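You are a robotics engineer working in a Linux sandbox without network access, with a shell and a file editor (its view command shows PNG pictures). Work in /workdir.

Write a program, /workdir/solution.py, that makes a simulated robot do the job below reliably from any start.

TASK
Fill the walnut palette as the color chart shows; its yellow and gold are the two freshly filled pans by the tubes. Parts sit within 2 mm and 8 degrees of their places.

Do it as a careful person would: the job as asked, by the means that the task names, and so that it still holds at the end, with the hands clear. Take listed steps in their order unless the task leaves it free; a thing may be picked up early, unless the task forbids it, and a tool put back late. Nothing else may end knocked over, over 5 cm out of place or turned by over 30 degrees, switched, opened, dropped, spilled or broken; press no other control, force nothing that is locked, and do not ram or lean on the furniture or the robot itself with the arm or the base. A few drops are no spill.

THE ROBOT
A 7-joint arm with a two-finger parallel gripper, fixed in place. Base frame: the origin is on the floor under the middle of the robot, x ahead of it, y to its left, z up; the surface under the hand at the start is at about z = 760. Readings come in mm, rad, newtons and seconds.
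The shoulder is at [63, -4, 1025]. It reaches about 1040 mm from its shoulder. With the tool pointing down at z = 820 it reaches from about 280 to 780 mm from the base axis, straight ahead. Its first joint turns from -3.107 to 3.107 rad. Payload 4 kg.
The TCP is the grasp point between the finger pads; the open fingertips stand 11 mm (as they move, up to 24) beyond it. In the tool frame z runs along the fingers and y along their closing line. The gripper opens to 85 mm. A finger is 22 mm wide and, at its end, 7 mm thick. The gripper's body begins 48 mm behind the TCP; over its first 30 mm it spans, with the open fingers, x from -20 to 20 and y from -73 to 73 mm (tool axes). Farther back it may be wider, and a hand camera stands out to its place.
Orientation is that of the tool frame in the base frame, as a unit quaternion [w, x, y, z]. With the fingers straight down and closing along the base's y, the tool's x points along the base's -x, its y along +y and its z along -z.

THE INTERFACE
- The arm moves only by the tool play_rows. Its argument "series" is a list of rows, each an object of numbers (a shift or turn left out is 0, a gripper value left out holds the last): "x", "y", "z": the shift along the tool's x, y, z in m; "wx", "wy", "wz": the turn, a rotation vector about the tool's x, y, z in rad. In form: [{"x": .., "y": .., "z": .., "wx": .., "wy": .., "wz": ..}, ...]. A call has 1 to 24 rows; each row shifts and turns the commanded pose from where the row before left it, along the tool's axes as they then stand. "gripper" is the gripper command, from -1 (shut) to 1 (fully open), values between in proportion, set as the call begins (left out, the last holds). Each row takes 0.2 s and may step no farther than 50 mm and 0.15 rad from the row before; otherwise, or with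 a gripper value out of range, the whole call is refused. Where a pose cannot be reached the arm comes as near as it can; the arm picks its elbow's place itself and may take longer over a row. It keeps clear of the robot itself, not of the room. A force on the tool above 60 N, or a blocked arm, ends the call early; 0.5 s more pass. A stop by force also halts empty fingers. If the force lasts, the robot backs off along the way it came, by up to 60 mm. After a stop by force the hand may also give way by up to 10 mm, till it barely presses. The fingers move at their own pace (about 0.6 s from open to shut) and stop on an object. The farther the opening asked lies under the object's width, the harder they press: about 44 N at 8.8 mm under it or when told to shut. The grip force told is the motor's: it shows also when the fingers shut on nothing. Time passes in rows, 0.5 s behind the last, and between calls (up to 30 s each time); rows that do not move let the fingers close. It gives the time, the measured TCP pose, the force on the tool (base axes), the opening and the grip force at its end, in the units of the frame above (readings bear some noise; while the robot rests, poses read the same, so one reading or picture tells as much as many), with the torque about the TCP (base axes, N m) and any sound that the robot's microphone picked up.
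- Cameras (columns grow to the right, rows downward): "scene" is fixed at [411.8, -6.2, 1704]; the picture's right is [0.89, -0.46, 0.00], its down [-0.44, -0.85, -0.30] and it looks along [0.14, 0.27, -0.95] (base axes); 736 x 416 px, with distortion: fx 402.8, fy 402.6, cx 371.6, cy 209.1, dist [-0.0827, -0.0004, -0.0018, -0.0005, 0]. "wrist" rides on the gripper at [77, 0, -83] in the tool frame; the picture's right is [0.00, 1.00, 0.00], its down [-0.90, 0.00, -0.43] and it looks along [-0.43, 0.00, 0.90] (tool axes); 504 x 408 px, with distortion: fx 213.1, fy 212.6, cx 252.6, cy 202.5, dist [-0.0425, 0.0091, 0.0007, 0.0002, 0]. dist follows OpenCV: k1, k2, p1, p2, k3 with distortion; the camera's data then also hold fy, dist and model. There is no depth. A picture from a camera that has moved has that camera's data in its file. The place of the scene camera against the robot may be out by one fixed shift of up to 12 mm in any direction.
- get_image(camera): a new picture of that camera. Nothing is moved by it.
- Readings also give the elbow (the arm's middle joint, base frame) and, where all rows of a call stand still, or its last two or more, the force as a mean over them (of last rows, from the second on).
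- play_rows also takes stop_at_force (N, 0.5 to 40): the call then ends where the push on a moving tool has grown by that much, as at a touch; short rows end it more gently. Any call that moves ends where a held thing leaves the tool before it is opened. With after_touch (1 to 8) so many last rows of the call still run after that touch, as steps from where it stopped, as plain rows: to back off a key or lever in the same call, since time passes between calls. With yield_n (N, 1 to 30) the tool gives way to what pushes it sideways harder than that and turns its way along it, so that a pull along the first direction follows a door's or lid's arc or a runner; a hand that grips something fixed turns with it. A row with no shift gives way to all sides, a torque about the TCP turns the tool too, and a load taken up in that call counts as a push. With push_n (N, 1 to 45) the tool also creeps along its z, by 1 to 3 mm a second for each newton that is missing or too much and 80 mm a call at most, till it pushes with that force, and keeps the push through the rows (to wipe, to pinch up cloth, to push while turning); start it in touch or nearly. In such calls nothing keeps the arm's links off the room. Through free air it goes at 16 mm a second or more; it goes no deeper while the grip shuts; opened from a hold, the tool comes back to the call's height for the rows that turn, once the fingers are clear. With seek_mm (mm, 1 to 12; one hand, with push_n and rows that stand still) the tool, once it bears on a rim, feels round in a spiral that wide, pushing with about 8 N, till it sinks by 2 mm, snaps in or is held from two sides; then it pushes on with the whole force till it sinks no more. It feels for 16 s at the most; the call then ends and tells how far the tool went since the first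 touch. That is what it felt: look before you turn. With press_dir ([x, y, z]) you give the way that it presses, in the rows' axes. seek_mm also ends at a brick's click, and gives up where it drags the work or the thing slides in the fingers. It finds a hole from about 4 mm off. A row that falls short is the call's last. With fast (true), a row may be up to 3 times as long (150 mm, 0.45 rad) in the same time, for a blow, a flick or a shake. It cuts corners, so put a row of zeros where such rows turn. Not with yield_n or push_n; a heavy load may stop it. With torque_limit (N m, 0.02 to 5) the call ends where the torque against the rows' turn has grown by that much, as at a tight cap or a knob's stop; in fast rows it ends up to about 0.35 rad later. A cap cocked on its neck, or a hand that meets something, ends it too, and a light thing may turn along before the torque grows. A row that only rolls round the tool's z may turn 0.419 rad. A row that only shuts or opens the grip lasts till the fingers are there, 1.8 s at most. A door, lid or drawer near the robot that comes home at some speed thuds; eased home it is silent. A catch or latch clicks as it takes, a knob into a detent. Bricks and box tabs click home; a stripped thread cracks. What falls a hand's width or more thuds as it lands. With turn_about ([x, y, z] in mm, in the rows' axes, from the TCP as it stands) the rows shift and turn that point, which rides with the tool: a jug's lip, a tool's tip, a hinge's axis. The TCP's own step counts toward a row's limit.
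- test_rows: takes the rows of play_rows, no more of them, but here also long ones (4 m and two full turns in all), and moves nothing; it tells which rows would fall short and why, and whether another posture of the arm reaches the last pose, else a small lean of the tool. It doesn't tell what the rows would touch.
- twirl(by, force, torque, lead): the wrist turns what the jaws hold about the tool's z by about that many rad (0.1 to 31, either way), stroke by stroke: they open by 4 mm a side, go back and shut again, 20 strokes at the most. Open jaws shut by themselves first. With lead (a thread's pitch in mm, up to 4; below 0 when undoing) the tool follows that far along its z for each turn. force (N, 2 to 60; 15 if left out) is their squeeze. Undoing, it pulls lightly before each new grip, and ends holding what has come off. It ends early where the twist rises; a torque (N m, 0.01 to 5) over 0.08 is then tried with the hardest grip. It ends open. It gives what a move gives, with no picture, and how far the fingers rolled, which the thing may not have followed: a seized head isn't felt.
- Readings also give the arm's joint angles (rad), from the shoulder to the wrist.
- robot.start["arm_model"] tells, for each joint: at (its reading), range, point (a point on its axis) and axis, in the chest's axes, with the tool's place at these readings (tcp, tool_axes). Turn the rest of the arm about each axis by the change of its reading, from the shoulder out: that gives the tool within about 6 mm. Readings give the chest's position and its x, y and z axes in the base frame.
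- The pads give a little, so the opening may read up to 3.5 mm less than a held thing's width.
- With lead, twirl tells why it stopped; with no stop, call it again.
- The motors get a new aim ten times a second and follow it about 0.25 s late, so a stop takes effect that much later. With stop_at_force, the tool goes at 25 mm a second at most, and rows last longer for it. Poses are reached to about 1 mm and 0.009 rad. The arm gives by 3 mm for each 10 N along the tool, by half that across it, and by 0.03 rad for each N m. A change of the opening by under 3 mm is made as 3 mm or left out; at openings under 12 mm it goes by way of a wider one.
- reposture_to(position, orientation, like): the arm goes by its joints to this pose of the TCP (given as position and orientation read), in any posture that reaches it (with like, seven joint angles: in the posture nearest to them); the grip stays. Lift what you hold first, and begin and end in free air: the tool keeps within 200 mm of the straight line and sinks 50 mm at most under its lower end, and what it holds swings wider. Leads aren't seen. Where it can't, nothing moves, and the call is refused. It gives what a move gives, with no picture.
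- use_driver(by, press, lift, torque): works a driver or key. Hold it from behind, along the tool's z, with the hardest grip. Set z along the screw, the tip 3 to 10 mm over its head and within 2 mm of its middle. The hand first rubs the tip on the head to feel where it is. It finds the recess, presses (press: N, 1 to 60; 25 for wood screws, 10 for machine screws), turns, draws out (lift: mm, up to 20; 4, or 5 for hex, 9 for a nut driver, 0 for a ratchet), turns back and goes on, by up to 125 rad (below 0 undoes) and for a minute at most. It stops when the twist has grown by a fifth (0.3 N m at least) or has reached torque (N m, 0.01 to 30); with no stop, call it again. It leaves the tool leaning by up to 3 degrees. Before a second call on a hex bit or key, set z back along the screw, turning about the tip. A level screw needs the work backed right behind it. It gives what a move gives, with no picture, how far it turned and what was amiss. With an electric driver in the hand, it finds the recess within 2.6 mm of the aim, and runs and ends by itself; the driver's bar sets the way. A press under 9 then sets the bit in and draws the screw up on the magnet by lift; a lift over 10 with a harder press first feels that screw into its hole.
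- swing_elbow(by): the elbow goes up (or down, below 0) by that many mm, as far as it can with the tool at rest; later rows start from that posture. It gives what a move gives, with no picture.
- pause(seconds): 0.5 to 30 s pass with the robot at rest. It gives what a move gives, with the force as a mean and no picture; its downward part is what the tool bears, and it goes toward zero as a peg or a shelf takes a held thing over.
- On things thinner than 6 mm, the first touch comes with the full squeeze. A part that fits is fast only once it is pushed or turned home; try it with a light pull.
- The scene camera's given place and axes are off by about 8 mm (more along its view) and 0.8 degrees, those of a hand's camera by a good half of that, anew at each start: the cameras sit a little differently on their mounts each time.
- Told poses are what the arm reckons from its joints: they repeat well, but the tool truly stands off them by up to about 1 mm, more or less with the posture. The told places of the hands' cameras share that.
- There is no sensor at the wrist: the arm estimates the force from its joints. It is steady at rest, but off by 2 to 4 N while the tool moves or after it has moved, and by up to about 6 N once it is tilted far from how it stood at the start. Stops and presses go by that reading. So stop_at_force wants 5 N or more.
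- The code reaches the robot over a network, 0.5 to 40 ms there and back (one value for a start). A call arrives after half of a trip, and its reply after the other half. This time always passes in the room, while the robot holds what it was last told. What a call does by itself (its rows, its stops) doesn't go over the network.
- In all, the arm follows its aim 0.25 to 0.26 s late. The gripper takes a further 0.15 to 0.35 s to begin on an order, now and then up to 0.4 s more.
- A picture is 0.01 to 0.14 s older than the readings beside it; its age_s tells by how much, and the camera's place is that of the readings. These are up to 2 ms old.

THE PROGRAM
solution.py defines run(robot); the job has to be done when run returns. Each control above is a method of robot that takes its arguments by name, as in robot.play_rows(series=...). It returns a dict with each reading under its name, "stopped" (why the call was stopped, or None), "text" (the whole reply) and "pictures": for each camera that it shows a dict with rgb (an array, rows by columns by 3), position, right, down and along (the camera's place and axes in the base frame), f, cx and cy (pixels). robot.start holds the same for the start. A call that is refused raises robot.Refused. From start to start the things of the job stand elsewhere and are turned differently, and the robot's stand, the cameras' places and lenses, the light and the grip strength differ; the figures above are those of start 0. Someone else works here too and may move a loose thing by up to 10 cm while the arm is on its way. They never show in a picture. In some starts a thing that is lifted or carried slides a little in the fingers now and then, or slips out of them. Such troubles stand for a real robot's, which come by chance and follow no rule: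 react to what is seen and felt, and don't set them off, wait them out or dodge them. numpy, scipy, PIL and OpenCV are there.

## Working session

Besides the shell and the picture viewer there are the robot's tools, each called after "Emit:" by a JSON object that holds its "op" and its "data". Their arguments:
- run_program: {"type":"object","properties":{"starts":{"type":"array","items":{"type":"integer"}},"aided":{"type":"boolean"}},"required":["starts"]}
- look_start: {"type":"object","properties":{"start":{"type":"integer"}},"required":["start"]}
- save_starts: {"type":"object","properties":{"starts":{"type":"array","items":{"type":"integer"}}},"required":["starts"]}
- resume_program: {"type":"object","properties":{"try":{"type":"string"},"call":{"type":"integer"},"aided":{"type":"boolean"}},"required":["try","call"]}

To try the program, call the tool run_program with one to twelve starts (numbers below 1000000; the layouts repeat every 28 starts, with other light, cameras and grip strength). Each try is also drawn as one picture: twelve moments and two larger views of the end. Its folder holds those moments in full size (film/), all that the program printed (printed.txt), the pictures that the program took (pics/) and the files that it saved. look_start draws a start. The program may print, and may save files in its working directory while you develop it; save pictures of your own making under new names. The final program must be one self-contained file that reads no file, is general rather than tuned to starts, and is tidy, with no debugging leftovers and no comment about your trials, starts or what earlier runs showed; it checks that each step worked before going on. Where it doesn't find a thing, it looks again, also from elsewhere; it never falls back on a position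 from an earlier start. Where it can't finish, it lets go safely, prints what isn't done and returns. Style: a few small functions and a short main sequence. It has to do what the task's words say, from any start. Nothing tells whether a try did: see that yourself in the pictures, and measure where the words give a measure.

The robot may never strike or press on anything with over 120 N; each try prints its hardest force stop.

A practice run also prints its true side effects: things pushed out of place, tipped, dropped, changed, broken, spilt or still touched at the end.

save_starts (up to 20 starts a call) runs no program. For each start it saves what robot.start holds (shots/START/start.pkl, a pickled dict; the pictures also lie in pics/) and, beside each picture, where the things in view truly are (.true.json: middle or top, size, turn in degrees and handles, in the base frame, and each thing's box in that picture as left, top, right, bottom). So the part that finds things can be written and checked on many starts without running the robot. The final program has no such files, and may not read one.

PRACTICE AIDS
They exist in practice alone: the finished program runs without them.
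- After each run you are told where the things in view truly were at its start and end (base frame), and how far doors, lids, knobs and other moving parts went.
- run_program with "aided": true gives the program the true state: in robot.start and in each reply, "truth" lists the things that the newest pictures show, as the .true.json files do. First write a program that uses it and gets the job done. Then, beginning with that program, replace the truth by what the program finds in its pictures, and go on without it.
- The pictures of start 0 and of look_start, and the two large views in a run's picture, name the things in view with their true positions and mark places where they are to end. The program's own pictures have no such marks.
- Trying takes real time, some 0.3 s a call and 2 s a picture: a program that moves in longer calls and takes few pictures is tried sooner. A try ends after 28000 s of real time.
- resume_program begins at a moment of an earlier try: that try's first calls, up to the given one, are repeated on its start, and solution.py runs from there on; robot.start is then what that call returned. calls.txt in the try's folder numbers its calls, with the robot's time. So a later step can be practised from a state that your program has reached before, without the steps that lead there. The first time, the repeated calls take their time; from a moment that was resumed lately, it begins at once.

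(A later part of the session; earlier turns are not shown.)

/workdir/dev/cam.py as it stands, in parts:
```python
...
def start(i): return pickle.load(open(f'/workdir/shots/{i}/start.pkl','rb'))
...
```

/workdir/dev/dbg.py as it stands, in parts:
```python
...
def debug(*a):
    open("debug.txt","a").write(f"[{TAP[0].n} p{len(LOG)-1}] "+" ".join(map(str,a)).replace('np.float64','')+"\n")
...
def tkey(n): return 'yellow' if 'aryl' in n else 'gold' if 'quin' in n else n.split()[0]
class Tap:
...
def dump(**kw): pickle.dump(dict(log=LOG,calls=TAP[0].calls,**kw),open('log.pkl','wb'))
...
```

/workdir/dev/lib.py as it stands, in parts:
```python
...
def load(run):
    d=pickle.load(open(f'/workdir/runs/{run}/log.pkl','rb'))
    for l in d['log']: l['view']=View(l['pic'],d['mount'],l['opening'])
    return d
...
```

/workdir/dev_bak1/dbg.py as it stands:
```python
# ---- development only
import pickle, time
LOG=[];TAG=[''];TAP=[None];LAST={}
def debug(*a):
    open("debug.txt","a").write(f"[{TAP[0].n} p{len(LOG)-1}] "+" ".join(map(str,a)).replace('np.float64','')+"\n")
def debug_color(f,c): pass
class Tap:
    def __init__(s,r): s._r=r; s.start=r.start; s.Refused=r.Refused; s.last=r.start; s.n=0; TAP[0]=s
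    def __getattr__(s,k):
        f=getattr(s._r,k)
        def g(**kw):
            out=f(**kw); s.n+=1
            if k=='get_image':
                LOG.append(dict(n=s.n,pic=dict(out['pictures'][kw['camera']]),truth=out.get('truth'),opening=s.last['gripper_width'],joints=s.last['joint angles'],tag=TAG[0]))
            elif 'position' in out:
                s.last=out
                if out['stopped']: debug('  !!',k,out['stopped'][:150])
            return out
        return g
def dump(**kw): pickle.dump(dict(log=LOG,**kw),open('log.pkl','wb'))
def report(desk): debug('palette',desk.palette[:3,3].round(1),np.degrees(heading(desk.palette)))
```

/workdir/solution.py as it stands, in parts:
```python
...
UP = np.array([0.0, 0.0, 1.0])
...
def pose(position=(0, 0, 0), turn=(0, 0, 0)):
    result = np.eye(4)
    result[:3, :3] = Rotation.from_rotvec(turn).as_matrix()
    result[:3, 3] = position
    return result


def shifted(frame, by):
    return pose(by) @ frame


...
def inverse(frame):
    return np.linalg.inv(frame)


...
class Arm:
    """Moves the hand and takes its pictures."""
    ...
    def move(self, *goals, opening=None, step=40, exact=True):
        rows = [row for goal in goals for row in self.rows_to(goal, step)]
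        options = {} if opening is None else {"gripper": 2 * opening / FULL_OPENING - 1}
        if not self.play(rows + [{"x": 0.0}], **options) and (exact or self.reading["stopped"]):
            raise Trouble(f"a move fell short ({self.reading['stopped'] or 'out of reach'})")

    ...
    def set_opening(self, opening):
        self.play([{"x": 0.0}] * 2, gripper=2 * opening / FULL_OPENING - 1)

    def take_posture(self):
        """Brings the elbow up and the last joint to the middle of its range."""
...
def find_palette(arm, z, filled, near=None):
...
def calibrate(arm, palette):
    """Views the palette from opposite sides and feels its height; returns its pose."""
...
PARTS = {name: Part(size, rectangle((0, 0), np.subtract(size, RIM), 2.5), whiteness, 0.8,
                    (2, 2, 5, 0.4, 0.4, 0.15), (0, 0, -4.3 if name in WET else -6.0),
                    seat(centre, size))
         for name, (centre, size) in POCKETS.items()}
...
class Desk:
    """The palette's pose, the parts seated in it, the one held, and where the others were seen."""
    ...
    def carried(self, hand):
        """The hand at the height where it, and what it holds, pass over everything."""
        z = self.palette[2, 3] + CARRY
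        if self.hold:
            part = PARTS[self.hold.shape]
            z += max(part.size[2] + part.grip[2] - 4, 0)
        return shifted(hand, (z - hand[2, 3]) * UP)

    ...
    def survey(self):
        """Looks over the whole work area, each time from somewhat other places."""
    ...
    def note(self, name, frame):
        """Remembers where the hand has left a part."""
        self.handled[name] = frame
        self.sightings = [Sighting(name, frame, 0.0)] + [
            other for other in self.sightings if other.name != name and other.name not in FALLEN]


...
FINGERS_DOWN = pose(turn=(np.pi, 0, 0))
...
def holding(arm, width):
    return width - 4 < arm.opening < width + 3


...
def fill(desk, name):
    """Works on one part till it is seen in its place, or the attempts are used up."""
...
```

```bash
cd /workdir; cat > /tmp/w1.py <<'EOF'
import pickle,glob,sys,numpy as np
from collections import defaultdict
R=[]
for f in sorted(glob.glob(f'/workdir/runs/{sys.argv[1]}*/log.pkl')):
    for r in pickle.load(open(f,'rb'))['R']:
        r['run']=f.split('/')[3]; r['d']=np.linalg.norm(np.subtract(r['c']['centre'],r['a']['centre'])[:2]); r['dy']=abs((r['c']['yaw']-r['a']['yaw']+90)%180-90)
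        r['flip']=r['c']['tilt']>5; r['kick']=r['flip'] or r['d']>2.3 or r['dy']>5; r['desk']=r['a']['centre'][2]<768.5; r['atl']=abs(r['tl']); r['t']=r['a']['tilt']; r['h']=round(r['hz']*2)/2
        R.append(r)
print(len(R))
for ks in (('dz',),('h',),('lat',),('atl','ax'),('t',),('op',),('desk',),('dz','op'),('run',)):
    g=defaultdict(list)
    for r in R: g[tuple(r[k] for k in ks)].append(r)
    print(ks,' '.join(f"{k}:{sum(r['flip'] for r in v)}/{sum(r['kick'] for r in v)}/{len(v)}" for k,v in sorted(g.items())).replace('np.float64',''))
EOF
python3 /tmp/w1.py 018; grep -h CYCLE runs/018_start35/debug.txt | head -50
```

```text
672
('dz',) (-3,):1/2/139 (-1.4,):1/4/239 (0,):0/0/113 (0.5,):0/1/78 (1,):1/1/103
('h',) (-2.5,):0/0/1 (-1.0,):1/2/56 (-0.5,):0/2/251 (0.0,):1/2/169 (0.5,):0/0/94 (1.0,):0/1/66 (1.5,):0/0/34 (2.5,):1/1/1
('lat',) (0,):2/5/436 (0.8,):1/3/236
('atl', 'ax') (0, 0):0/0/162 (0, 1):0/1/161 (1.5, 0):0/0/116 (1.5, 1):1/2/110 (3, 0):2/4/67 (3, 1):0/1/56
('t',) (0,):0/1/223 (1,):0/0/196 (2,):1/2/112 (3,):1/4/108 (4,):0/0/19 (5,):1/1/9 (6,):0/0/1 (7,):0/0/2 (8,):0/0/1 (9,):0/0/1
('op',) (19.3,):2/4/217 (22.4,):1/4/455
('desk',) (False,):3/8/672
('dz', 'op') (-3, 19.3):1/2/47 (-3, 22.4):0/0/92 (-1.4, 19.3):0/0/80 (-1.4, 22.4):1/4/159 (0, 19.3):0/0/36 (0, 22.4):0/0/77 (0.5, 19.3):0/1/26 (0.5, 22.4):0/0/52 (1, 19.3):1/1/28 (1, 22.4):0/0/75
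('run',) ('018_start0',):0/2/113 ('018_start30',):0/0/114 ('018_start34',):2/3/106 ('018_start35',):0/0/113 ('018_start36',):1/1/111 ('018_start38',):0/2/115
[67 p20] CYCLE -1.4 0.8 0 1 19.3 -0.1 [-1. -1.  5.] [0. 0. 0.] 0.0 0 0 0
[73 p20] CYCLE -1.4 0 0 1 22.4 -0.2 [-0. -1.  2.] [0. 0. 0.] 0.0 1 0 0
[79 p20] CYCLE 1 0 1.5 0 19.3 1.4 [-0. -0. -1.] [ 0.  0. -3.] -1.0 4 0 0
[85 p20] CYCLE 1 0.8 3 0 22.4 0.8 [-0.  0.  0.] [ 0.  0. -2.] 0.0 1 0 0
[91 p20] CYCLE -1.4 0 3 0 22.4 -1.0 [-0.  0.  1.] [0. 0. 0.] 0.0 1 0 0
[97 p20] CYCLE -1.4 0.8 0 0 22.4 -0.7 [-1.  0.  3.] [0. 0. 0.] -1.0 0 0 0
[103 p20] CYCLE 1 0.8 0 1 22.4 1.2 [ 0. -1. -1.] [ 0.  0. -2.] -2.0 0 0 0
[109 p20] CYCLE 1 0 -1.5 1 22.4 1.2 [-1. -0. -0.] [ 0.  0. -2.] 0.0 2 0 0
[115 p20] CYCLE -1.4 0.8 0 0 22.4 -0.4 [-1. -1.  3.] [0. 0. 0.] -1.0 1 0 0
[121 p20] CYCLE -3 0 0 1 22.4 -0.3 [-1. -1.  7.] [0. 0. 0.] 0.0 2 0 0
[127 p20] CYCLE 0.5 0 0 0 22.4 1.0 [-1. -0.  2.] [-1.  1. -2.] 2.0 1 0 0
[133 p20] CYCLE 1 0 0 1 19.3 1.6 [-0.  0. -0.] [ 1.  0. -2.] 1.0 0 0 0
[139 p20] CYCLE 1 0 1.5 1 22.4 0.5 [-2.  0.  0.] [-1.  0. -1.] -1.0 2 0 0
[145 p20] CYCLE -1.4 0.8 0 0 22.4 -0.2 [-2.  0.  4.] [0. 0. 0.] 0.0 0 0 0
[151 p20] CYCLE -1.4 0 1.5 0 22.4 -0.8 [ 0. -0. -0.] [0. 0. 0.] -1.0 2 0 0
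[157 p20] CYCLE 0 0 0 1 22.4 0.1 [-0. -1.  0.] [ 0.  0. -1.] -1.0 3 0 0
[163 p20] CYCLE -1.4 0.8 1.5 1 19.3 -0.6 [-1.  0.  3.] [ 1. -2.  0.] 1.0 2 0 0
[169 p20] CYCLE -1.4 0.8 -1.5 1 19.3 -0.3 [-0. -1.  4.] [ 0. -1. -1.] 1.0 9 0 0
[175 p20] CYCLE 1 0.8 -1.5 0 22.4 1.1 [-0.  0.  0.] [ 0.  0. -2.] -1.0 4 0 0
[181 p20] CYCLE 0.5 0.8 1.5 0 19.3 0.6 [-1. -0.  1.] [ 0.  0. -1.] 1.0 1 0 0
[194 p22] CYCLE 1 0 0 1 19.3 1.2 [ 0. -0.  0.] [ 0.  0. -2.] 0.0 1 0 0
[200 p22] CYCLE 1 0.8 0 1 19.3 0.5 [-1.  0.  1.] [ 0. -1.  0.] 0.0 0 0 0
[206 p22] CYCLE 0 0 -1.5 1 22.4 0.0 [ 0. -0.  0.] [ 0.  0. -2.] 0.0 2 0 0
[212 p22] CYCLE 1 0.8 3 0 22.4 0.5 [-0. -0.  1.] [ 0.  0. -2.] 0.0 4 0 0
[218 p22] CYCLE 1 0.8 0 0 19.3 0.8 [-0. -0.  1.] [ 0.  0. -1.] 0.0 0 0 0
[224 p22] CYCLE -3 0.8 1.5 0 22.4 -0.9 [-1. -0.  5.] [0. 0. 0.] 0.0 1 0 0
[230 p22] CYCLE -3 0 1.5 1 22.4 -0.5 [ 0. -1.  5.] [0. 0. 0.] 0.0 2 0 0
[236 p22] CYCLE -1.4 0 0 1 22.4 -0.1 [-2. -0.  6.] [1. 0. 0.] 0.0 0 0 0
[242 p22] CYCLE -1.4 0.8 -1.5 1 22.4 -0.3 [-0. -1.  3.] [ 0.  0. -1.] 0.0 4 0 0
[248 p22] CYCLE -3 0 1.5 0 19.3 -0.1 [-1.  1.  5.] [0. 0. 0.] 0.0 1 0 0
[254 p22] CYCLE 0 0 3 1 22.4 0.0 [-0. -1.  1.] [ 0.  0. -1.] 0.0 3 0 0
[260 p22] CYCLE -1.4 0 3 1 22.4 -0.5 [-1.  0.  3.] [0. 0. 0.] 0.0 3 0 0
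[266 p22] CYCLE -1.4 0.8 0 0 19.3 -0.3 [-1.  1.  4.] [ 1. -1.  0.] 0.0 1 0 0
[272 p22] CYCLE 0 0.8 -1.5 0 22.4 0.2 [-1. -1. -0.] [ 0.  0. -1.] 0.0 2 0 0
[278 p22] CYCLE 0.5 0.8 3 0 22.4 0.4 [-1. -0.  0.] [ 0.  1. -1.] 0.0 2 0 0
[284 p22] CYCLE 1 0.8 -1.5 1 22.4 1.3 [-1. -0.  0.] [ 0.  0. -1.] 0.0 2 0 0
[290 p22] CYCLE -3 0 -1.5 0 22.4 -0.2 [-1.  0.  8.] [0. 0. 0.] 0.0 2 0 0
[296 p22] CYCLE -3 0.8 1.5 0 22.4 -0.8 [-2. -1.  5.] [0. 0. 0.] 0.0 1 0 0
[302 p22] CYCLE -1.4 0 0 0 22.4 0.1 [-2.  0.  4.] [0. 0. 0.] 1.0 3 0 0
[308 p22] CYCLE -3 0.8 -1.5 0 22.4 -0.9 [-2.  1.  6.] [0. 0. 0.] 0.0 3 0 0
[314 p22] CYCLE 0 0.8 0 1 22.4 0.0 [-0.  0. -0.] [ 0.  0. -1.] -1.0 5 0 0
[320 p22] CYCLE 1 0 -1.5 1 22.4 1.5 [ 0. -1. -1.] [ 0.  0. -2.] 0.0 2 0 0
[326 p22] CYCLE 0 0.8 0 1 22.4 0.1 [-1.  1.  3.] [ 1. -1.  0.] 0.0 0 0 0
[332 p22] CYCLE 1 0.8 0 0 22.4 1.3 [ 0. -0.  0.] [ 0.  0. -2.] 0.0 1 0 0
[338 p22] CYCLE 0 0 1.5 0 19.3 0.2 [-0.  0.  1.] [ 0.  0. -1.] 0.0 1 0 0
[344 p22] CYCLE -1.4 0 0 1 22.4 -0.5 [-0. -0.  2.] [0. 0. 0.] 0.0 0 0 0
[350 p22] CYCLE -1.4 0 -1.5 1 19.3 -0.5 [1. 1. 1.] [0. 0. 0.] 1.0 2 0 0
[356 p22] CYCLE -1.4 0 -1.5 0 22.4 -0.6 [-0.  0.  3.] [0. 0. 0.] 0.0 1 0 0
[362 p22] CYCLE 0 0 -1.5 1 22.4 0.4 [-1. -0.  0.] [ 0.  0. -1.] 0.0 2 0 0
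[368 p22] CYCLE 1 0.8 0 0 22.4 1.0 [0. 0. 0.] [ 0.  0. -2.] 0.0 0 0 0
```

```bash
cd /workdir/dev; cat > t_wet2.py <<'EOF'
import random
def true_of(name):
    for t in TAP[0].last.get('truth') or []:
        if tkey(t['name'])==name: return t
def run(robot):
    robot=Tap(robot);arm=Arm(robot);desk=None; R=[]
    rnd=random.Random(int(abs(robot.start['position'][0]*1000))+int(robot.start['pictures']['wrist']['f']*1000))
    try:
        arm.take_posture()
        desk=Desk(arm,calibrate(arm,find_palette(arm,782.,{})))
        desk.survey()
        name='gold'
        while robot.n<800:
            fill(desk,name)
            if name not in desk.filled:
                if name=='yellow': break
                name='yellow'; continue
            seat=desk.palette@PARTS[name].seat
            hand=seat@pose((0,0,-3.8))@FINGERS_DOWN
            arm.move(desk.carried(hand),opening=26); arm.move(shifted(hand,8*UP),step=10)
            while robot.n<800:
                arm.move(hand,step=5)
                arm.set_opening(9)
                if not holding(arm,19): arm.set_opening(26); break
                h=arm.hand
                dz=rnd.choice([-3,-1.4,0,0.6,1.2]); lat=rnd.choice([(0,0),(0,0),(1.2,0),(-1.2,0),(0,1.2),(0,-1.2)]); tl=rnd.choice([0,0,0,1.5,-1.5]); ax=rnd.choice([0,1]); op=rnd.choice([19.3,22.4,22.4,26])
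                turn=np.eye(3)[ax]*np.radians(tl); lift=abs(np.sin(np.radians(tl)))*(9.5,8)[ax]
                g=shifted(h@pose(turn=turn),(dz+lift)*UP)@pose((*lat,0))
                arm.move(shifted(h@pose(turn=turn),3*UP),shifted(g,(1.5-min(dz,0))*UP),g,step=2,exact=False)
                a=true_of(name); F=arm.reading['wrist_force']; hz=arm.hand[2,3]-h[2,3]-lift; h1=arm.hand
                arm.set_opening(op); b=true_of(name)
                if op<26: arm.set_opening(26)
                c=true_of(name); spring=(inverse(h1)@arm.hand)[:3,3]
                R.append(dict(dz=dz,lat=lat,tl=tl,ax=ax,op=op,a=a,b=b,c=c,F=F,hz=hz,spring=spring))
                debug('CYCLE',dz,lat,tl,ax,op,round(hz,1),np.round(F),spring.round(1),np.subtract(c['centre'],a['centre']),c['yaw']-a['yaw'],a['tilt'],b['tilt'],c['tilt'])
                if c['tilt']>5 or np.linalg.norm(np.subtract(c['centre'],seat[:3,3]-5*UP))>3: break
            arm.move(desk.carried(arm.hand),step=10)
            c=true_of(name); del desk.filled[name]; desk.note(name,pose(np.add(c['centre'],(0,0,5))))
    finally:
        dump(mount=arm.mount,palette=desk and desk.palette,R=R)
EOF
cat p[0-4]_*.py dbg.py t_wet2.py > ../solution.py
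```

```text
(no output)
```

Emit:
{"op": "run_program", "data": {"starts": [35,34,38,0,30,36,63,25], "aided": true}}

```text
start 35: the program ran to its end; ended at 1123 s after 802 calls; force stops 0; side effects: none; picture: runs/019_start35/film.png
truly, at the start (base frame, mm): arylide yellow deep half pan middle [576.0, -66.0, 765.0], turned -100.0 degrees; quinacridone gold half pan middle [533.0, -145.0, 765.0], turned 89.0 degrees; scarlet half pan middle [506.0, -360.0, 769.0], turned -66.0 degrees; rose half pan middle [403.0, 44.0, 771.0], turned 67.0 degrees; violet half pan middle [503.0, -487.0, 770.0], turned 142.0 degrees; cobalt half pan middle [301.0, -335.0, 771.0], turned 37.0 degrees; olive half pan middle [499.0, 88.0, 768.0], turned -178.0 degrees; slate half pan middle [359.0, -53.0, 771.0], turned 59.0 degrees; lemon whole pan middle [404.0, -450.0, 771.0], turned 3.0 degrees; orange whole pan middle [468.0, 5.0, 771.0], turned -3.0 degrees; crimson whole pan middle [404.0, -360.0, 771.0], turned 3.0 degrees; prussian whole pan middle [376.0, 89.0, 769.0], turned 59.0 degrees; turquoise whole pan middle [307.0, -424.0, 771.0], turned -13.0 degrees; emerald whole pan middle [338.0, 5.0, 771.0], turned 6.0 degrees; chestnut whole pan middle [468.0, -40.0, 771.0], turned -9.0 degrees; black whole pan middle [404.0, -405.0, 771.0], turned 9.0 degrees
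truly, at the end (base frame, mm): arylide yellow deep half pan middle [576.0, -66.0, 765.0], turned -100.0 degrees; quinacridone gold half pan middle [473.0, -120.0, 782.0], turned -179.0 degrees; rose half pan middle [403.0, 44.0, 771.0], turned 67.0 degrees; violet half pan middle [503.0, -490.0, 768.0], turned 154.0 degrees; cobalt half pan middle [301.0, -335.0, 771.0], turned 37.0 degrees; olive half pan middle [499.0, 89.0, 767.0], turned 180.0 degrees; slate half pan middle [359.0, -53.0, 771.0], turned 59.0 degrees; lemon whole pan middle [404.0, -450.0, 771.0], turned 3.0 degrees; orange whole pan middle [468.0, 5.0, 771.0], turned -3.0 degrees; crimson whole pan middle [404.0, -360.0, 771.0], turned 3.0 degrees; prussian whole pan middle [376.0, 91.0, 769.0], turned 61.0 degrees; turquoise whole pan middle [307.0, -424.0, 771.0], turned -13.0 degrees; emerald whole pan middle [338.0, 5.0, 771.0], turned 6.0 degrees; chestnut whole pan middle [468.0, -40.0, 771.0], turned -9.0 degrees; black whole pan middle [404.0, -405.0, 771.0], turned 9.0 degrees; buff half pan middle [404.0, -40.0, 771.0], turned 6.0 degrees

start 34: the program ran to its end; ended at 1100 s after 804 calls; force stops 0; side effects: none; picture: runs/019_start34/film.png
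truly, at the start (base frame, mm): arylide yellow deep half pan middle [596.0, 66.0, 765.0], turned -36.0 degrees; quinacridone gold half pan middle [598.0, 10.0, 765.0], turned 12.0 degrees; scarlet half pan middle [462.0, -222.0, 771.0], turned -170.0 degrees; rose half pan middle [429.0, 164.0, 771.0], turned 80.0 degrees; violet half pan middle [468.0, -300.0, 771.0], turned -2.0 degrees; cobalt half pan middle [338.0, -210.0, 771.0], turned -2.0 degrees; olive half pan middle [483.0, 236.0, 769.0], turned 143.0 degrees; slate half pan middle [338.0, 110.0, 771.0], turned 2.0 degrees; lemon whole pan middle [379.0, -307.0, 771.0], turned -138.0 degrees; orange whole pan middle [511.0, 174.0, 769.0], turned 24.0 degrees; crimson whole pan middle [404.0, -210.0, 771.0], turned 3.0 degrees; prussian whole pan middle [436.0, 239.0, 769.0], turned 38.0 degrees; turquoise whole pan middle [345.0, -244.0, 771.0], turned 18.0 degrees; emerald whole pan middle [300.0, 159.0, 771.0], turned 96.0 degrees; chestnut whole pan middle [468.0, 110.0, 771.0], turned -9.0 degrees; black whole pan middle [404.0, -255.0, 771.0], turned 9.0 degrees
truly, at the end (base frame, mm): arylide yellow deep half pan middle [596.0, 66.0, 765.0], turned -36.0 degrees; quinacridone gold half pan middle [475.0, 32.0, 782.0], turned 180.0 degrees; rose half pan middle [430.0, 164.0, 771.0], turned 80.0 degrees; violet half pan middle [469.0, -300.0, 771.0], turned -2.0 degrees; olive half pan middle [484.0, 240.0, 768.0], turned 152.0 degrees; slate half pan middle [339.0, 110.0, 771.0], turned 2.0 degrees; lemon whole pan middle [380.0, -307.0, 771.0], turned -138.0 degrees; orange whole pan middle [515.0, 174.0, 768.0], turned 20.0 degrees; crimson whole pan middle [405.0, -210.0, 771.0], turned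 3.0 degrees; prussian whole pan middle [437.0, 242.0, 768.0], turned 37.0 degrees; emerald whole pan middle [301.0, 159.0, 771.0], turned 96.0 degrees; chestnut whole pan middle [469.0, 110.0, 771.0], turned -9.0 degrees; black whole pan middle [405.0, -255.0, 771.0], turned 9.0 degrees; buff half pan middle [420.0, 127.0, 771.0], turned 97.0 degrees; mint half pan middle [469.0, -255.0, 771.0], turned 5.0 degrees; pocket brush middle [325.0, -25.0, 777.0], turned 0.0 degrees

start 38: the program crashed; ended at 589 s after 434 calls; force stops 0; side effects: none; picture: runs/019_start38/film.png
truly, at the start (base frame, mm): arylide yellow deep half pan middle [586.0, 24.0, 765.0], turned 148.0 degrees; quinacridone gold half pan middle [570.0, -17.0, 765.0], turned 5.0 degrees; scarlet half pan middle [504.0, -278.0, 770.0], turned -113.0 degrees; rose half pan middle [404.0, 105.0, 771.0], turned -3.0 degrees; violet half pan middle [484.0, -375.0, 771.0], turned 117.0 degrees; cobalt half pan middle [339.0, -242.0, 771.0], turned -17.0 degrees; olive half pan middle [468.0, 150.0, 771.0], turned 9.0 degrees; slate half pan middle [338.0, 60.0, 771.0], turned 2.0 degrees; lemon whole pan middle [359.0, -370.0, 771.0], turned 69.0 degrees; orange whole pan middle [485.0, 115.0, 771.0], turned -1.0 degrees; crimson whole pan middle [404.0, -260.0, 771.0], turned 3.0 degrees; prussian whole pan middle [420.0, 151.0, 771.0], turned 41.0 degrees; turquoise whole pan middle [308.0, -347.0, 771.0], turned 22.0 degrees; emerald whole pan middle [287.0, 82.0, 770.0], turned 82.0 degrees; chestnut whole pan middle [468.0, 60.0, 771.0], turned -9.0 degrees; black whole pan middle [404.0, -305.0, 771.0], turned 9.0 degrees
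truly, at the end (base frame, mm): arylide yellow deep half pan middle [586.0, 24.0, 765.0], turned 148.0 degrees; quinacridone gold half pan middle [474.0, -20.0, 784.0], turned -180.0 degrees; scarlet half pan middle [506.0, -278.0, 769.0], turned -108.0 degrees; rose half pan middle [404.0, 105.0, 771.0], turned -3.0 degrees; violet half pan middle [484.0, -375.0, 771.0], turned 117.0 degrees; olive half pan middle [468.0, 150.0, 771.0], turned 9.0 degrees; slate half pan middle [338.0, 60.0, 771.0], turned 2.0 degrees; lemon whole pan middle [359.0, -370.0, 771.0], turned 69.0 degrees; orange whole pan middle [485.0, 115.0, 771.0], turned -1.0 degrees; crimson whole pan middle [404.0, -260.0, 771.0], turned 3.0 degrees; prussian whole pan middle [420.0, 151.0, 771.0], turned 41.0 degrees; turquoise whole pan middle [308.0, -347.0, 771.0], turned 22.0 degrees; emerald whole pan middle [285.0, 83.0, 769.0], turned 88.0 degrees; chestnut whole pan middle [441.0, 47.0, 771.0], turned -1.0 degrees; black whole pan middle [404.0, -305.0, 771.0], turned 9.0 degrees; buff half pan middle [404.0, 60.0, 771.0], turned 6.0 degrees
Traceback (most recent call last):
  File "solution.py", line 1348, in run
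    arm.move(desk.carried(arm.hand),step=10)
    ~~~~~~~~^^^^^^^^^^^^^^^^^^^^^^^^^^^^^^^^
  File "solution.py", line 294, in move
    raise Trouble(f"a move fell short ({self.reading['stopped'] or 'out of reach'})")
<run_path>.Trouble: a move fell short (out of reach)

start 0: the program crashed; ended at 305 s after 212 calls; force stops 0; side effects: none; picture: runs/019_start0/film.png
truly, at the start (base frame, mm): arylide yellow deep half pan middle [545.0, 505.0, 765.0], turned 105.0 degrees; quinacridone gold half pan middle [515.0, 466.0, 765.0], turned 61.0 degrees; scarlet half pan middle [700.0, 229.0, 769.0], turned -119.0 degrees; rose half pan middle [335.0, 410.0, 771.0], turned 125.0 degrees; violet half pan middle [742.0, 139.0, 771.0], turned 20.0 degrees; cobalt half pan middle [583.0, 141.0, 771.0], turned 5.0 degrees; olive half pan middle [360.0, 530.0, 771.0], turned 64.0 degrees; slate half pan middle [348.0, 323.0, 771.0], turned 146.0 degrees; lemon whole pan middle [689.0, 84.0, 771.0], turned -77.0 degrees; orange whole pan middle [398.0, 476.0, 771.0], turned 42.0 degrees; crimson whole pan middle [611.0, 173.0, 771.0], turned 48.0 degrees; prussian whole pan middle [307.0, 474.0, 771.0], turned 38.0 degrees; turquoise whole pan middle [596.0, 94.0, 771.0], turned 37.0 degrees; emerald whole pan middle [303.0, 352.0, 771.0], turned -37.0 degrees; chestnut whole pan middle [430.0, 444.0, 771.0], turned 36.0 degrees; black whole pan middle [643.0, 141.0, 771.0], turned 54.0 degrees
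truly, at the end (base frame, mm): arylide yellow deep half pan middle [545.0, 505.0, 765.0], turned 105.0 degrees; quinacridone gold half pan middle [492.0, 391.0, 784.0], turned 45.0 degrees; scarlet half pan middle [701.0, 230.0, 768.0], turned -124.0 degrees; rose half pan middle [335.0, 411.0, 771.0], turned 125.0 degrees; violet half pan middle [743.0, 139.0, 771.0], turned 20.0 degrees; cobalt half pan middle [584.0, 141.0, 771.0], turned 5.0 degrees; olive half pan middle [360.0, 530.0, 771.0], turned 64.0 degrees; slate half pan middle [349.0, 324.0, 771.0], turned 146.0 degrees; lemon whole pan middle [689.0, 84.0, 771.0], turned -77.0 degrees; orange whole pan middle [398.0, 476.0, 771.0], turned 42.0 degrees; crimson whole pan middle [611.0, 173.0, 771.0], turned 48.0 degrees; prussian whole pan middle [307.0, 474.0, 771.0], turned 38.0 degrees; turquoise whole pan middle [596.0, 95.0, 771.0], turned 37.0 degrees; emerald whole pan middle [303.0, 353.0, 771.0], turned -37.0 degrees; chestnut whole pan middle [430.0, 445.0, 771.0], turned 36.0 degrees; black whole pan middle [643.0, 141.0, 771.0], turned 54.0 degrees
Traceback (most recent call last):
  File "solution.py", line 1348, in run
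    arm.move(desk.carried(arm.hand),step=10)
    ~~~~~~~~^^^^^^^^^^^^^^^^^^^^^^^^^^^^^^^^
  File "solution.py", line 294, in move
    raise Trouble(f"a move fell short ({self.reading['stopped'] or 'out of reach'})")
<run_path>.Trouble: a move fell short (out of reach)

start 30: the program ran to its end; ended at 1130 s after 804 calls; force stops 0; side effects: none; picture: runs/019_start30/film.png
truly, at the start (base frame, mm): arylide yellow deep half pan middle [486.0, 370.0, 765.0], turned 159.0 degrees; quinacridone gold half pan middle [592.0, 324.0, 765.0], turned 57.0 degrees; scarlet half pan middle [686.0, 107.0, 768.0], turned -58.0 degrees; rose half pan middle [364.0, 284.0, 771.0], turned 145.0 degrees; violet half pan middle [733.0, 6.0, 771.0], turned 170.0 degrees; cobalt half pan middle [528.0, -42.0, 771.0], turned 145.0 degrees; olive half pan middle [366.0, 366.0, 771.0], turned 54.0 degrees; slate half pan middle [306.0, 182.0, 771.0], turned -172.0 degrees; lemon whole pan middle [692.0, -50.0, 771.0], turned 90.0 degrees; orange whole pan middle [398.0, 335.0, 771.0], turned 42.0 degrees; crimson whole pan middle [611.0, 31.0, 771.0], turned 48.0 degrees; prussian whole pan middle [310.0, 357.0, 770.0], turned 32.0 degrees; turquoise whole pan middle [564.0, -71.0, 771.0], turned 107.0 degrees; emerald whole pan middle [306.0, 243.0, 771.0], turned 51.0 degrees; chestnut whole pan middle [430.0, 303.0, 771.0], turned 36.0 degrees; black whole pan middle [643.0, 0.0, 771.0], turned 54.0 degrees
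truly, at the end (base frame, mm): arylide yellow deep half pan middle [486.0, 370.0, 765.0], turned 159.0 degrees; quinacridone gold half pan middle [490.0, 251.0, 782.0], turned -134.0 degrees; scarlet half pan middle [686.0, 108.0, 765.0], turned -51.0 degrees; rose half pan middle [365.0, 285.0, 771.0], turned 144.0 degrees; violet half pan middle [733.0, 7.0, 771.0], turned 170.0 degrees; cobalt half pan middle [528.0, -41.0, 771.0], turned 145.0 degrees; olive half pan middle [368.0, 368.0, 771.0], turned 54.0 degrees; slate half pan middle [307.0, 184.0, 771.0], turned -172.0 degrees; lemon whole pan middle [693.0, -48.0, 771.0], turned 89.0 degrees; orange whole pan middle [399.0, 336.0, 771.0], turned 42.0 degrees; crimson whole pan middle [612.0, 33.0, 771.0], turned 48.0 degrees; prussian whole pan middle [307.0, 362.0, 768.0], turned 45.0 degrees; turquoise whole pan middle [564.0, -70.0, 771.0], turned 107.0 degrees; emerald whole pan middle [373.0, 221.0, 771.0], turned 48.0 degrees; chestnut whole pan middle [431.0, 304.0, 771.0], turned 36.0 degrees; black whole pan middle [644.0, 1.0, 771.0], turned 54.0 degrees

start 36: the program ran to its end; ended at 1091 s after 810 calls; force stops 0; side effects: none; picture: runs/019_start36/film.png
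truly, at the start (base frame, mm): arylide yellow deep half pan middle [583.0, 405.0, 765.0], turned 45.0 degrees; quinacridone gold half pan middle [548.0, 476.0, 765.0], turned -15.0 degrees; scarlet half pan middle [656.0, 218.0, 771.0], turned 46.0 degrees; rose half pan middle [353.0, 431.0, 771.0], turned 42.0 degrees; violet half pan middle [696.0, 150.0, 771.0], turned -46.0 degrees; cobalt half pan middle [502.0, 108.0, 768.0], turned 157.0 degrees; olive half pan middle [366.0, 508.0, 771.0], turned 54.0 degrees; slate half pan middle [305.0, 320.0, 771.0], turned 68.0 degrees; lemon whole pan middle [684.0, 66.0, 769.0], turned -121.0 degrees; orange whole pan middle [398.0, 476.0, 771.0], turned 42.0 degrees; crimson whole pan middle [607.0, 188.0, 771.0], turned -132.0 degrees; prussian whole pan middle [315.0, 492.0, 771.0], turned -14.0 degrees; turquoise whole pan middle [596.0, 94.0, 771.0], turned 37.0 degrees; emerald whole pan middle [255.0, 370.0, 771.0], turned -64.0 degrees; chestnut whole pan middle [430.0, 444.0, 771.0], turned 36.0 degrees; black whole pan middle [643.0, 141.0, 771.0], turned 54.0 degrees
truly, at the end (base frame, mm): arylide yellow deep half pan middle [583.0, 405.0, 765.0], turned 45.0 degrees; quinacridone gold half pan middle [491.0, 391.0, 782.0], turned -134.0 degrees; scarlet half pan middle [656.0, 218.0, 771.0], turned 46.0 degrees; violet half pan middle [696.0, 150.0, 771.0], turned -46.0 degrees; cobalt half pan middle [502.0, 108.0, 765.0], turned 154.0 degrees; olive half pan middle [367.0, 508.0, 771.0], turned 54.0 degrees; slate half pan middle [305.0, 321.0, 771.0], turned 68.0 degrees; lemon whole pan middle [686.0, 64.0, 768.0], turned -126.0 degrees; orange whole pan middle [398.0, 476.0, 771.0], turned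 42.0 degrees; crimson whole pan middle [607.0, 189.0, 771.0], turned -132.0 degrees; prussian whole pan middle [316.0, 493.0, 771.0], turned -14.0 degrees; turquoise whole pan middle [596.0, 95.0, 771.0], turned 37.0 degrees; emerald whole pan middle [255.0, 370.0, 771.0], turned -64.0 degrees; chestnut whole pan middle [430.0, 445.0, 771.0], turned 36.0 degrees; black whole pan middle [643.0, 141.0, 771.0], turned 54.0 degrees; buff half pan middle [398.0, 404.0, 771.0], turned 114.0 degrees

start 63: the program ran to its end; ended at 1104 s after 802 calls; force stops 0; side effects: none; picture: runs/019_start63/film.png
truly, at the start (base frame, mm): arylide yellow deep half pan middle [576.0, -67.0, 765.0], turned -100.0 degrees; quinacridone gold half pan middle [533.0, -145.0, 765.0], turned 89.0 degrees; scarlet half pan middle [506.0, -360.0, 769.0], turned -66.0 degrees; rose half pan middle [403.0, 44.0, 771.0], turned 67.0 degrees; violet half pan middle [503.0, -488.0, 770.0], turned 142.0 degrees; cobalt half pan middle [301.0, -335.0, 771.0], turned 37.0 degrees; olive half pan middle [499.0, 88.0, 768.0], turned -178.0 degrees; slate half pan middle [359.0, -53.0, 771.0], turned 59.0 degrees; lemon whole pan middle [404.0, -450.0, 771.0], turned 3.0 degrees; orange whole pan middle [468.0, 5.0, 771.0], turned -3.0 degrees; crimson whole pan middle [404.0, -360.0, 771.0], turned 3.0 degrees; prussian whole pan middle [376.0, 89.0, 769.0], turned 59.0 degrees; turquoise whole pan middle [307.0, -424.0, 771.0], turned -13.0 degrees; emerald whole pan middle [338.0, 5.0, 771.0], turned 6.0 degrees; chestnut whole pan middle [468.0, -40.0, 771.0], turned -9.0 degrees; black whole pan middle [404.0, -405.0, 771.0], turned 9.0 degrees
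truly, at the end (base frame, mm): arylide yellow deep half pan middle [576.0, -67.0, 765.0], turned -100.0 degrees; quinacridone gold half pan middle [471.0, -121.0, 782.0], turned 1.0 degrees; scarlet half pan middle [510.0, -359.0, 768.0], turned -74.0 degrees; rose half pan middle [404.0, 44.0, 771.0], turned 67.0 degrees; violet half pan middle [503.0, -490.0, 768.0], turned 154.0 degrees; cobalt half pan middle [301.0, -335.0, 771.0], turned 37.0 degrees; olive half pan middle [500.0, 88.0, 765.0], turned 179.0 degrees; slate half pan middle [360.0, -53.0, 771.0], turned 59.0 degrees; lemon whole pan middle [404.0, -450.0, 771.0], turned 3.0 degrees; orange whole pan middle [469.0, 5.0, 771.0], turned -3.0 degrees; crimson whole pan middle [404.0, -360.0, 771.0], turned 3.0 degrees; turquoise whole pan middle [307.0, -424.0, 771.0], turned -13.0 degrees; emerald whole pan middle [339.0, 5.0, 771.0], turned 6.0 degrees; chestnut whole pan middle [469.0, -40.0, 771.0], turned -9.0 degrees; black whole pan middle [404.0, -405.0, 771.0], turned 9.0 degrees; buff half pan middle [405.0, -40.0, 771.0], turned 6.0 degrees

start 25: the program ran to its end; ended at 1110 s after 805 calls; force stops 0; side effects: none; picture: runs/019_start25/film.png
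truly, at the start (base frame, mm): arylide yellow deep half pan middle [538.0, 301.0, 765.0], turned -67.0 degrees; quinacridone gold half pan middle [477.0, 401.0, 765.0], turned 15.0 degrees; scarlet half pan middle [615.0, 163.0, 771.0], turned 142.0 degrees; rose half pan middle [282.0, 360.0, 771.0], turned 42.0 degrees; violet half pan middle [651.0, 34.0, 769.0], turned -120.0 degrees; cobalt half pan middle [457.0, 45.0, 771.0], turned -159.0 degrees; olive half pan middle [283.0, 411.0, 771.0], turned 136.0 degrees; slate half pan middle [266.0, 247.0, 771.0], turned 109.0 degrees; lemon whole pan middle [604.0, 38.0, 771.0], turned 48.0 degrees; orange whole pan middle [327.0, 405.0, 771.0], turned 42.0 degrees; crimson whole pan middle [540.0, 102.0, 771.0], turned 48.0 degrees; prussian whole pan middle [250.0, 392.0, 771.0], turned 38.0 degrees; turquoise whole pan middle [515.0, -29.0, 771.0], turned -102.0 degrees; emerald whole pan middle [199.0, 286.0, 771.0], turned 0.0 degrees; chestnut whole pan middle [359.0, 373.0, 771.0], turned 36.0 degrees; black whole pan middle [572.0, 70.0, 771.0], turned 54.0 degrees
truly, at the end (base frame, mm): arylide yellow deep half pan middle [538.0, 301.0, 765.0], turned -67.0 degrees; quinacridone gold half pan middle [420.0, 323.0, 784.0], turned 45.0 degrees; scarlet half pan middle [615.0, 163.0, 771.0], turned 142.0 degrees; violet half pan middle [653.0, 33.0, 768.0], turned -128.0 degrees; cobalt half pan middle [458.0, 45.0, 771.0], turned -159.0 degrees; olive half pan middle [284.0, 412.0, 771.0], turned 136.0 degrees; slate half pan middle [267.0, 248.0, 771.0], turned 109.0 degrees; lemon whole pan middle [604.0, 39.0, 771.0], turned 48.0 degrees; orange whole pan middle [328.0, 406.0, 771.0], turned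 42.0 degrees; crimson whole pan middle [540.0, 103.0, 771.0], turned 48.0 degrees; turquoise whole pan middle [515.0, -29.0, 771.0], turned -102.0 degrees; emerald whole pan middle [200.0, 287.0, 771.0], turned 0.0 degrees; chestnut whole pan middle [360.0, 374.0, 771.0], turned 36.0 degrees; black whole pan middle [572.0, 71.0, 771.0], turned 54.0 degrees; buff half pan middle [282.0, 307.0, 771.0], turned 155.0 degrees; mint half pan middle [618.0, 116.0, 771.0], turned 50.0 degrees
gold: the fingers did not close on it
```

```bash
cd /workdir; python3 /tmp/w1.py 019; grep -h CYCLE runs/019*/debug.txt | awk '$NF>5' 
```

```text
828
('dz',) (-3,):6/6/174 (-1.4,):4/4/183 (0,):4/4/153 (0.6,):4/4/162 (1.2,):6/6/156
('h',) (-1.0,):0/0/20 (-0.5,):0/0/175 (0.0,):10/10/376 (0.5,):3/3/101 (1.0,):5/5/70 (1.5,):2/2/46 (2.0,):2/2/28 (2.5,):0/0/3 (3.0,):2/2/8 (3.5,):0/0/1
('lat',) ((-1.2, 0),):6/6/145 ((0, -1.2),):5/5/127 ((0, 0),):7/7/284 ((0, 1.2),):3/3/139 ((1.2, 0),):3/3/133
('atl', 'ax') (0, 0):3/3/246 (0, 1):10/10/271 (1.5, 0):4/4/159 (1.5, 1):7/7/152
('t',) (0,):0/0/201 (1,):1/1/232 (2,):1/1/115 (3,):0/0/47 (4,):1/1/47 (5,):0/0/45 (6,):0/0/32 (7,):3/3/32 (8,):3/3/28 (9,):2/2/13 (10,):5/5/14 (11,):4/4/9 (12,):1/1/6 (13,):0/0/3 (14,):1/1/1 (15,):1/1/2 (23,):1/1/1
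('op',) (19.3,):6/6/195 (22.4,):14/14/434 (26,):4/4/199
('desk',) (False,):24/24/828
('dz', 'op') (-3, 19.3):1/1/45 (-3, 22.4):4/4/84 (-3, 26):1/1/45 (-1.4, 19.3):2/2/42 (-1.4, 22.4):2/2/96 (-1.4, 26):0/0/45 (0, 19.3):1/1/42 (0, 22.4):2/2/83 (0, 26):1/1/28 (0.6, 19.3):2/2/32 (0.6, 22.4):2/2/92 (0.6, 26):0/0/38 (1.2, 19.3):0/0/34 (1.2, 22.4):4/4/79 (1.2, 26):2/2/43
('run',) ('019_start0',):2/2/30 ('019_start25',):3/3/137 ('019_start30',):2/2/135 ('019_start34',):0/0/141 ('019_start35',):5/5/120 ('019_start36',):5/5/87 ('019_start38',):3/3/61 ('019_start63',):4/4/117
[146 p19] CYCLE -1.4 (-1.2, 0) 0 1 22.4 0.0 [ 0. -2.  8.] [-0.1  0.2  0.1] [ 1.  0. -1.] 0.0 7 12 12
[211 p21] CYCLE -3 (1.2, 0) 0 0 22.4 0.0 [-7. -2. 15.] [ 0.3  0.2 -0.1] [ 0. -1. -1.] 0.0 10 13 13
[188 p20] CYCLE -3 (-1.2, 0) 0 0 22.4 0.0 [-0. -4. 12.] [0.  0.1 0. ] [0. 0. 0.] 0.0 11 12 12
[667 p29] CYCLE 0 (-1.2, 0) 0 1 26 0.1 [-3.  0.  3.] [-0.5 -0.1  0.6] [-1.  0. -1.] 0.0 11 13 13
[804 p36] CYCLE -3 (-1.2, 0) 0 1 19.3 -0.1 [-2. -2.  8.] [ 0.1  0.1 -0.1] [ 0.  0. -3.] 0.0 23 23 12
[277 p22] CYCLE 1.2 (0, 0) 1.5 0 26 0.2 [2. 0. 3.] [-0.1 -0.1  0. ] [ 0.  0. -1.] 0.0 11 12 12
[636 p31] CYCLE 1.2 (0, 1.2) 0 1 22.4 1.8 [ 0. -0.  3.] [ 0.  -0.2  1. ] [ 0.  0. -1.] 1.0 8 14 14
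[282 p19] CYCLE 1.2 (-1.2, 0) 0 1 22.4 0.8 [ 0. -1.  0.] [ 0. -0.  0.] [ 1.  0. -1.] -1.0 8 13 13
[410 p26] CYCLE -3 (0, -1.2) 1.5 1 22.4 1.0 [-0.  1.  8.] [ 0.2  0.  -0.3] [ 0.  0. -1.] 0.0 9 15 15
[480 p33] CYCLE 0 (0, 0) 1.5 1 22.4 -0.0 [-0. -2.  3.] [0.2 0.8 0.4] [ 0.  0. -1.] 0.0 14 13 13
[492 p35] CYCLE -1.4 (0, 0) 0 1 19.3 0.5 [-1.  0.  4.] [-0.2  0.7  1.4] [0. 0. 0.] 0.0 12 14 14
[698 p42] CYCLE 1.2 (0, 0) 0 1 22.4 0.7 [ 1. -0.  1.] [-0.   0.1  0.1] [ 0.  0. -1.] 0.0 10 12 12
[236 p31] CYCLE 0 (1.2, 0) 1.5 1 22.4 3.1 [-0.  0.  6.] [-0.2  0.1 -0.1] [-1.  1. -2.] 0.0 2 17 17
[306 p38] CYCLE 1.2 (0, -1.2) 1.5 1 22.4 2.1 [-1. -2.  2.] [ 0.2 -0.   1.2] [ 0.  0. -2.] 0.0 7 13 13
[356 p45] CYCLE 1.2 (0, 1.2) 0 1 26 1.2 [ 0. -1.  3.] [-0.   0.3  0.3] [ 0.  0. -1.] 0.0 9 12 12
[438 p53] CYCLE 0.6 (0, -1.2) 1.5 0 22.4 3.0 [-2. -2.  3.] [ 0.1 -0.2  2.5] [-1. -1. -3.] 0.0 1 11 12
[766 p84] CYCLE 0.6 (0, 1.2) 1.5 0 22.4 0.8 [ 0. -1.  2.] [-0.  0.  0.] [0. 0. 0.] 0.0 10 14 14
[65 p19] CYCLE -1.4 (-1.2, 0) 0 0 19.3 1.7 [-1.  0.  6.] [-0.1  0.2 -0.2] [ 0. -1. -2.] 0.0 4 14 14
[363 p26] CYCLE -1.4 (0, 0) -1.5 1 22.4 -0.1 [-3.  0.  6.] [-0.1  0.2 -0.1] [0. 0. 0.] 0.0 10 14 14
[433 p33] CYCLE -3 (1.2, 0) 1.5 0 26 0.2 [-1.  3. 11.] [ 0.6 -0.2 -0.1] [-1. -1. -2.] -360.0 15 13 13
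[346 p19] CYCLE 0 (0, -1.2) 0 1 19.3 1.4 [-2. -2.  4.] [-0.  -0.3 -0.2] [ 1.  0. -1.] 0.0 7 16 16
[402 p26] CYCLE -3 (0, -1.2) 1.5 1 22.4 -0.0 [-3. -2.  6.] [-0.1  0.1 -0.3] [0. 0. 0.] 1.0 11 15 15
[472 p33] CYCLE 0.6 (0, 0) 0 1 19.3 1.1 [-3. -1.  3.] [ 0.  -0.  -0.2] [ 0.  0. -1.] 0.0 8 17 16
[537 p40] CYCLE 0.6 (0, 0) 1.5 1 19.3 0.3 [-1. -2.  1.] [ 0.3 -0.3  0.7] [ 0.  0. -1.] 0.0 10 12 12
```

```bash
cd /workdir; sed -n '288,296p' runs/017_start35/calls.txt | cut -c1-250; cat > solution.py <<'EOF'
import numpy as np
def show(r,tag):
    print(tag,r['position'],r['gripper_width'],r['wrist_force'],[(t['name'][:6],t['centre'],t['tilt'],t['yaw']) for t in r.get('truth',[]) if any(k in t['name'] for k in ('aryl','quin','scarl','palette'))])
def run(robot):
    show(robot.start,'start')
    show(robot.play_rows(series=[{'x':0.0}]*2),'wait')
    show(robot.play_rows(series=[{'x':0.0}]*2,gripper=2*22.4/85-1),'open')
EOF
```

```text
288 407.1 s play_rows
289 408.0 s play_rows
290 410.0 s play_rows
291 410.8 s play_rows
292 412.2 s play_rows
293 413.7 s play_rows
294 415.0 s play_rows
295 416.8 s play_rows
296 416.8 s get_image
```

Emit:
{"op": "resume_program", "data": {"try": "017_start35", "call": 291, "aided": true}}

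```text
start 35: the program ran to its end; ended at 413 s after 2 calls; force stops 0; side effects: none; picture: runs/020_start35/film.png
truly, at the start (base frame, mm): arylide yellow deep half pan middle [576.0, -66.0, 765.0], turned -100.0 degrees; quinacridone gold half pan middle [533.0, -145.0, 765.0], turned 89.0 degrees; scarlet half pan middle [506.0, -360.0, 769.0], turned -66.0 degrees; rose half pan middle [403.0, 44.0, 771.0], turned 67.0 degrees; violet half pan middle [503.0, -487.0, 770.0], turned 142.0 degrees; cobalt half pan middle [301.0, -335.0, 771.0], turned 37.0 degrees; olive half pan middle [499.0, 88.0, 768.0], turned -178.0 degrees; slate half pan middle [359.0, -53.0, 771.0], turned 59.0 degrees; lemon whole pan middle [404.0, -450.0, 771.0], turned 3.0 degrees; orange whole pan middle [468.0, 5.0, 771.0], turned -3.0 degrees; crimson whole pan middle [404.0, -360.0, 771.0], turned 3.0 degrees; prussian whole pan middle [376.0, 89.0, 769.0], turned 59.0 degrees; turquoise whole pan middle [307.0, -424.0, 771.0], turned -13.0 degrees; emerald whole pan middle [338.0, 5.0, 771.0], turned 6.0 degrees; chestnut whole pan middle [468.0, -40.0, 771.0], turned -9.0 degrees; black whole pan middle [404.0, -405.0, 771.0], turned 9.0 degrees
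truly, at the end (base frame, mm): arylide yellow deep half pan middle [473.0, -99.0, 782.0], turned -179.0 degrees; quinacridone gold half pan middle [473.0, -121.0, 782.0], turned 1.0 degrees; scarlet half pan middle [474.0, -142.0, 782.0], turned -180.0 degrees; rose half pan middle [474.0, -165.0, 782.0], turned 1.0 degrees; violet half pan middle [474.0, -187.0, 782.0], turned -179.0 degrees; cobalt half pan middle [474.0, -209.0, 782.0], turned -178.0 degrees; olive half pan middle [474.0, -231.0, 782.0], turned -179.0 degrees; slate half pan middle [474.0, -253.0, 782.0], turned -179.0 degrees; lemon whole pan middle [404.0, -450.0, 771.0], turned 3.0 degrees; orange whole pan middle [468.0, 5.0, 771.0], turned -3.0 degrees; crimson whole pan middle [404.0, -360.0, 771.0], turned 3.0 degrees; prussian whole pan middle [376.0, 89.0, 769.0], turned 59.0 degrees; turquoise whole pan middle [307.0, -424.0, 771.0], turned -13.0 degrees; emerald whole pan middle [338.0, 5.0, 771.0], turned 6.0 degrees; chestnut whole pan middle [468.0, -40.0, 771.0], turned -9.0 degrees; black whole pan middle [404.0, -405.0, 771.0], turned 9.0 degrees
start [473.5, -121.0, 807.6] 19.2 [0.4, 0.5, 2.9] [('arylid', [473.0, -99.0, 782.0], 0, -179.0), ('quinac', [474.0, -121.0, 783.0], 1, 1.0), ('scarle', [474.0, -142.0, 782.0], 0, -180.0)]
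wait [473.1, -121.2, 807.6] 19.2 [0.4, 0.4, 3.3] [('arylid', [473.0, -99.0, 782.0], 0, -179.0), ('quinac', [474.0, -121.0, 783.0], 1, 1.0), ('scarle', [474.0, -142.0, 782.0], 0, -180.0)]
open [472.5, -121.1, 806.6] 22.4 [-0.4, 0.4, 0.7] [('arylid', [473.0, -99.0, 782.0], 0, -179.0), ('quinac', [473.0, -121.0, 782.0], 0, 1.0), ('scarle', [474.0, -142.0, 782.0], 0, -180.0)]
```

```bash
cd /workdir; sed -i "/'wait'/d" solution.py; cat solution.py | tail -3
```

```text
def run(robot):
    show(robot.start,'start')
    show(robot.play_rows(series=[{'x':0.0}]*2,gripper=2*22.4/85-1),'open')
```

Emit:
{"op": "resume_program", "data": {"try": "017_start35", "call": 291, "aided": true}}

```text
start 35: the program ran to its end; ended at 412 s after 1 calls; force stops 0; side effects: none; picture: runs/021_start35/film.png
truly, at the start (base frame, mm): arylide yellow deep half pan middle [576.0, -66.0, 765.0], turned -100.0 degrees; quinacridone gold half pan middle [533.0, -145.0, 765.0], turned 89.0 degrees; scarlet half pan middle [506.0, -360.0, 769.0], turned -66.0 degrees; rose half pan middle [403.0, 44.0, 771.0], turned 67.0 degrees; violet half pan middle [503.0, -487.0, 770.0], turned 142.0 degrees; cobalt half pan middle [301.0, -335.0, 771.0], turned 37.0 degrees; olive half pan middle [499.0, 88.0, 768.0], turned -178.0 degrees; slate half pan middle [359.0, -53.0, 771.0], turned 59.0 degrees; lemon whole pan middle [404.0, -450.0, 771.0], turned 3.0 degrees; orange whole pan middle [468.0, 5.0, 771.0], turned -3.0 degrees; crimson whole pan middle [404.0, -360.0, 771.0], turned 3.0 degrees; prussian whole pan middle [376.0, 89.0, 769.0], turned 59.0 degrees; turquoise whole pan middle [307.0, -424.0, 771.0], turned -13.0 degrees; emerald whole pan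 middle [338.0, 5.0, 771.0], turned 6.0 degrees; chestnut whole pan middle [468.0, -40.0, 771.0], turned -9.0 degrees; black whole pan middle [404.0, -405.0, 771.0], turned 9.0 degrees
truly, at the end (base frame, mm): arylide yellow deep half pan middle [476.0, -100.0, 787.0], turned 171.0 degrees; quinacridone gold half pan middle [524.0, -197.0, 769.0], turned 153.0 degrees; scarlet half pan middle [474.0, -143.0, 782.0], turned 180.0 degrees; rose half pan middle [474.0, -165.0, 782.0], turned 1.0 degrees; violet half pan middle [474.0, -187.0, 782.0], turned -179.0 degrees; cobalt half pan middle [474.0, -209.0, 782.0], turned -179.0 degrees; olive half pan middle [474.0, -231.0, 782.0], turned -179.0 degrees; slate half pan middle [474.0, -253.0, 782.0], turned -179.0 degrees; lemon whole pan middle [404.0, -450.0, 771.0], turned 3.0 degrees; orange whole pan middle [468.0, 5.0, 771.0], turned -3.0 degrees; crimson whole pan middle [404.0, -360.0, 771.0], turned 3.0 degrees; prussian whole pan middle [376.0, 89.0, 769.0], turned 59.0 degrees; turquoise whole pan middle [307.0, -424.0, 771.0], turned -13.0 degrees; emerald whole pan middle [338.0, 5.0, 771.0], turned 6.0 degrees; chestnut whole pan middle [468.0, -40.0, 771.0], turned -9.0 degrees; black whole pan middle [404.0, -405.0, 771.0], turned 9.0 degrees
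start [473.5, -121.0, 807.6] 19.2 [0.4, 0.5, 2.9] [('arylid', [473.0, -99.0, 782.0], 0, -179.0), ('quinac', [474.0, -121.0, 783.0], 1, 1.0), ('scarle', [474.0, -142.0, 782.0], 0, -180.0)]
open [472.6, -121.4, 806.3] 22.4 [-0.3, -0.2, -0.5] [('arylid', [476.0, -100.0, 787.0], 166, 171.0), ('quinac', [524.0, -197.0, 769.0], 87, 153.0), ('scarle', [474.0, -143.0, 782.0], 0, 180.0)]
```

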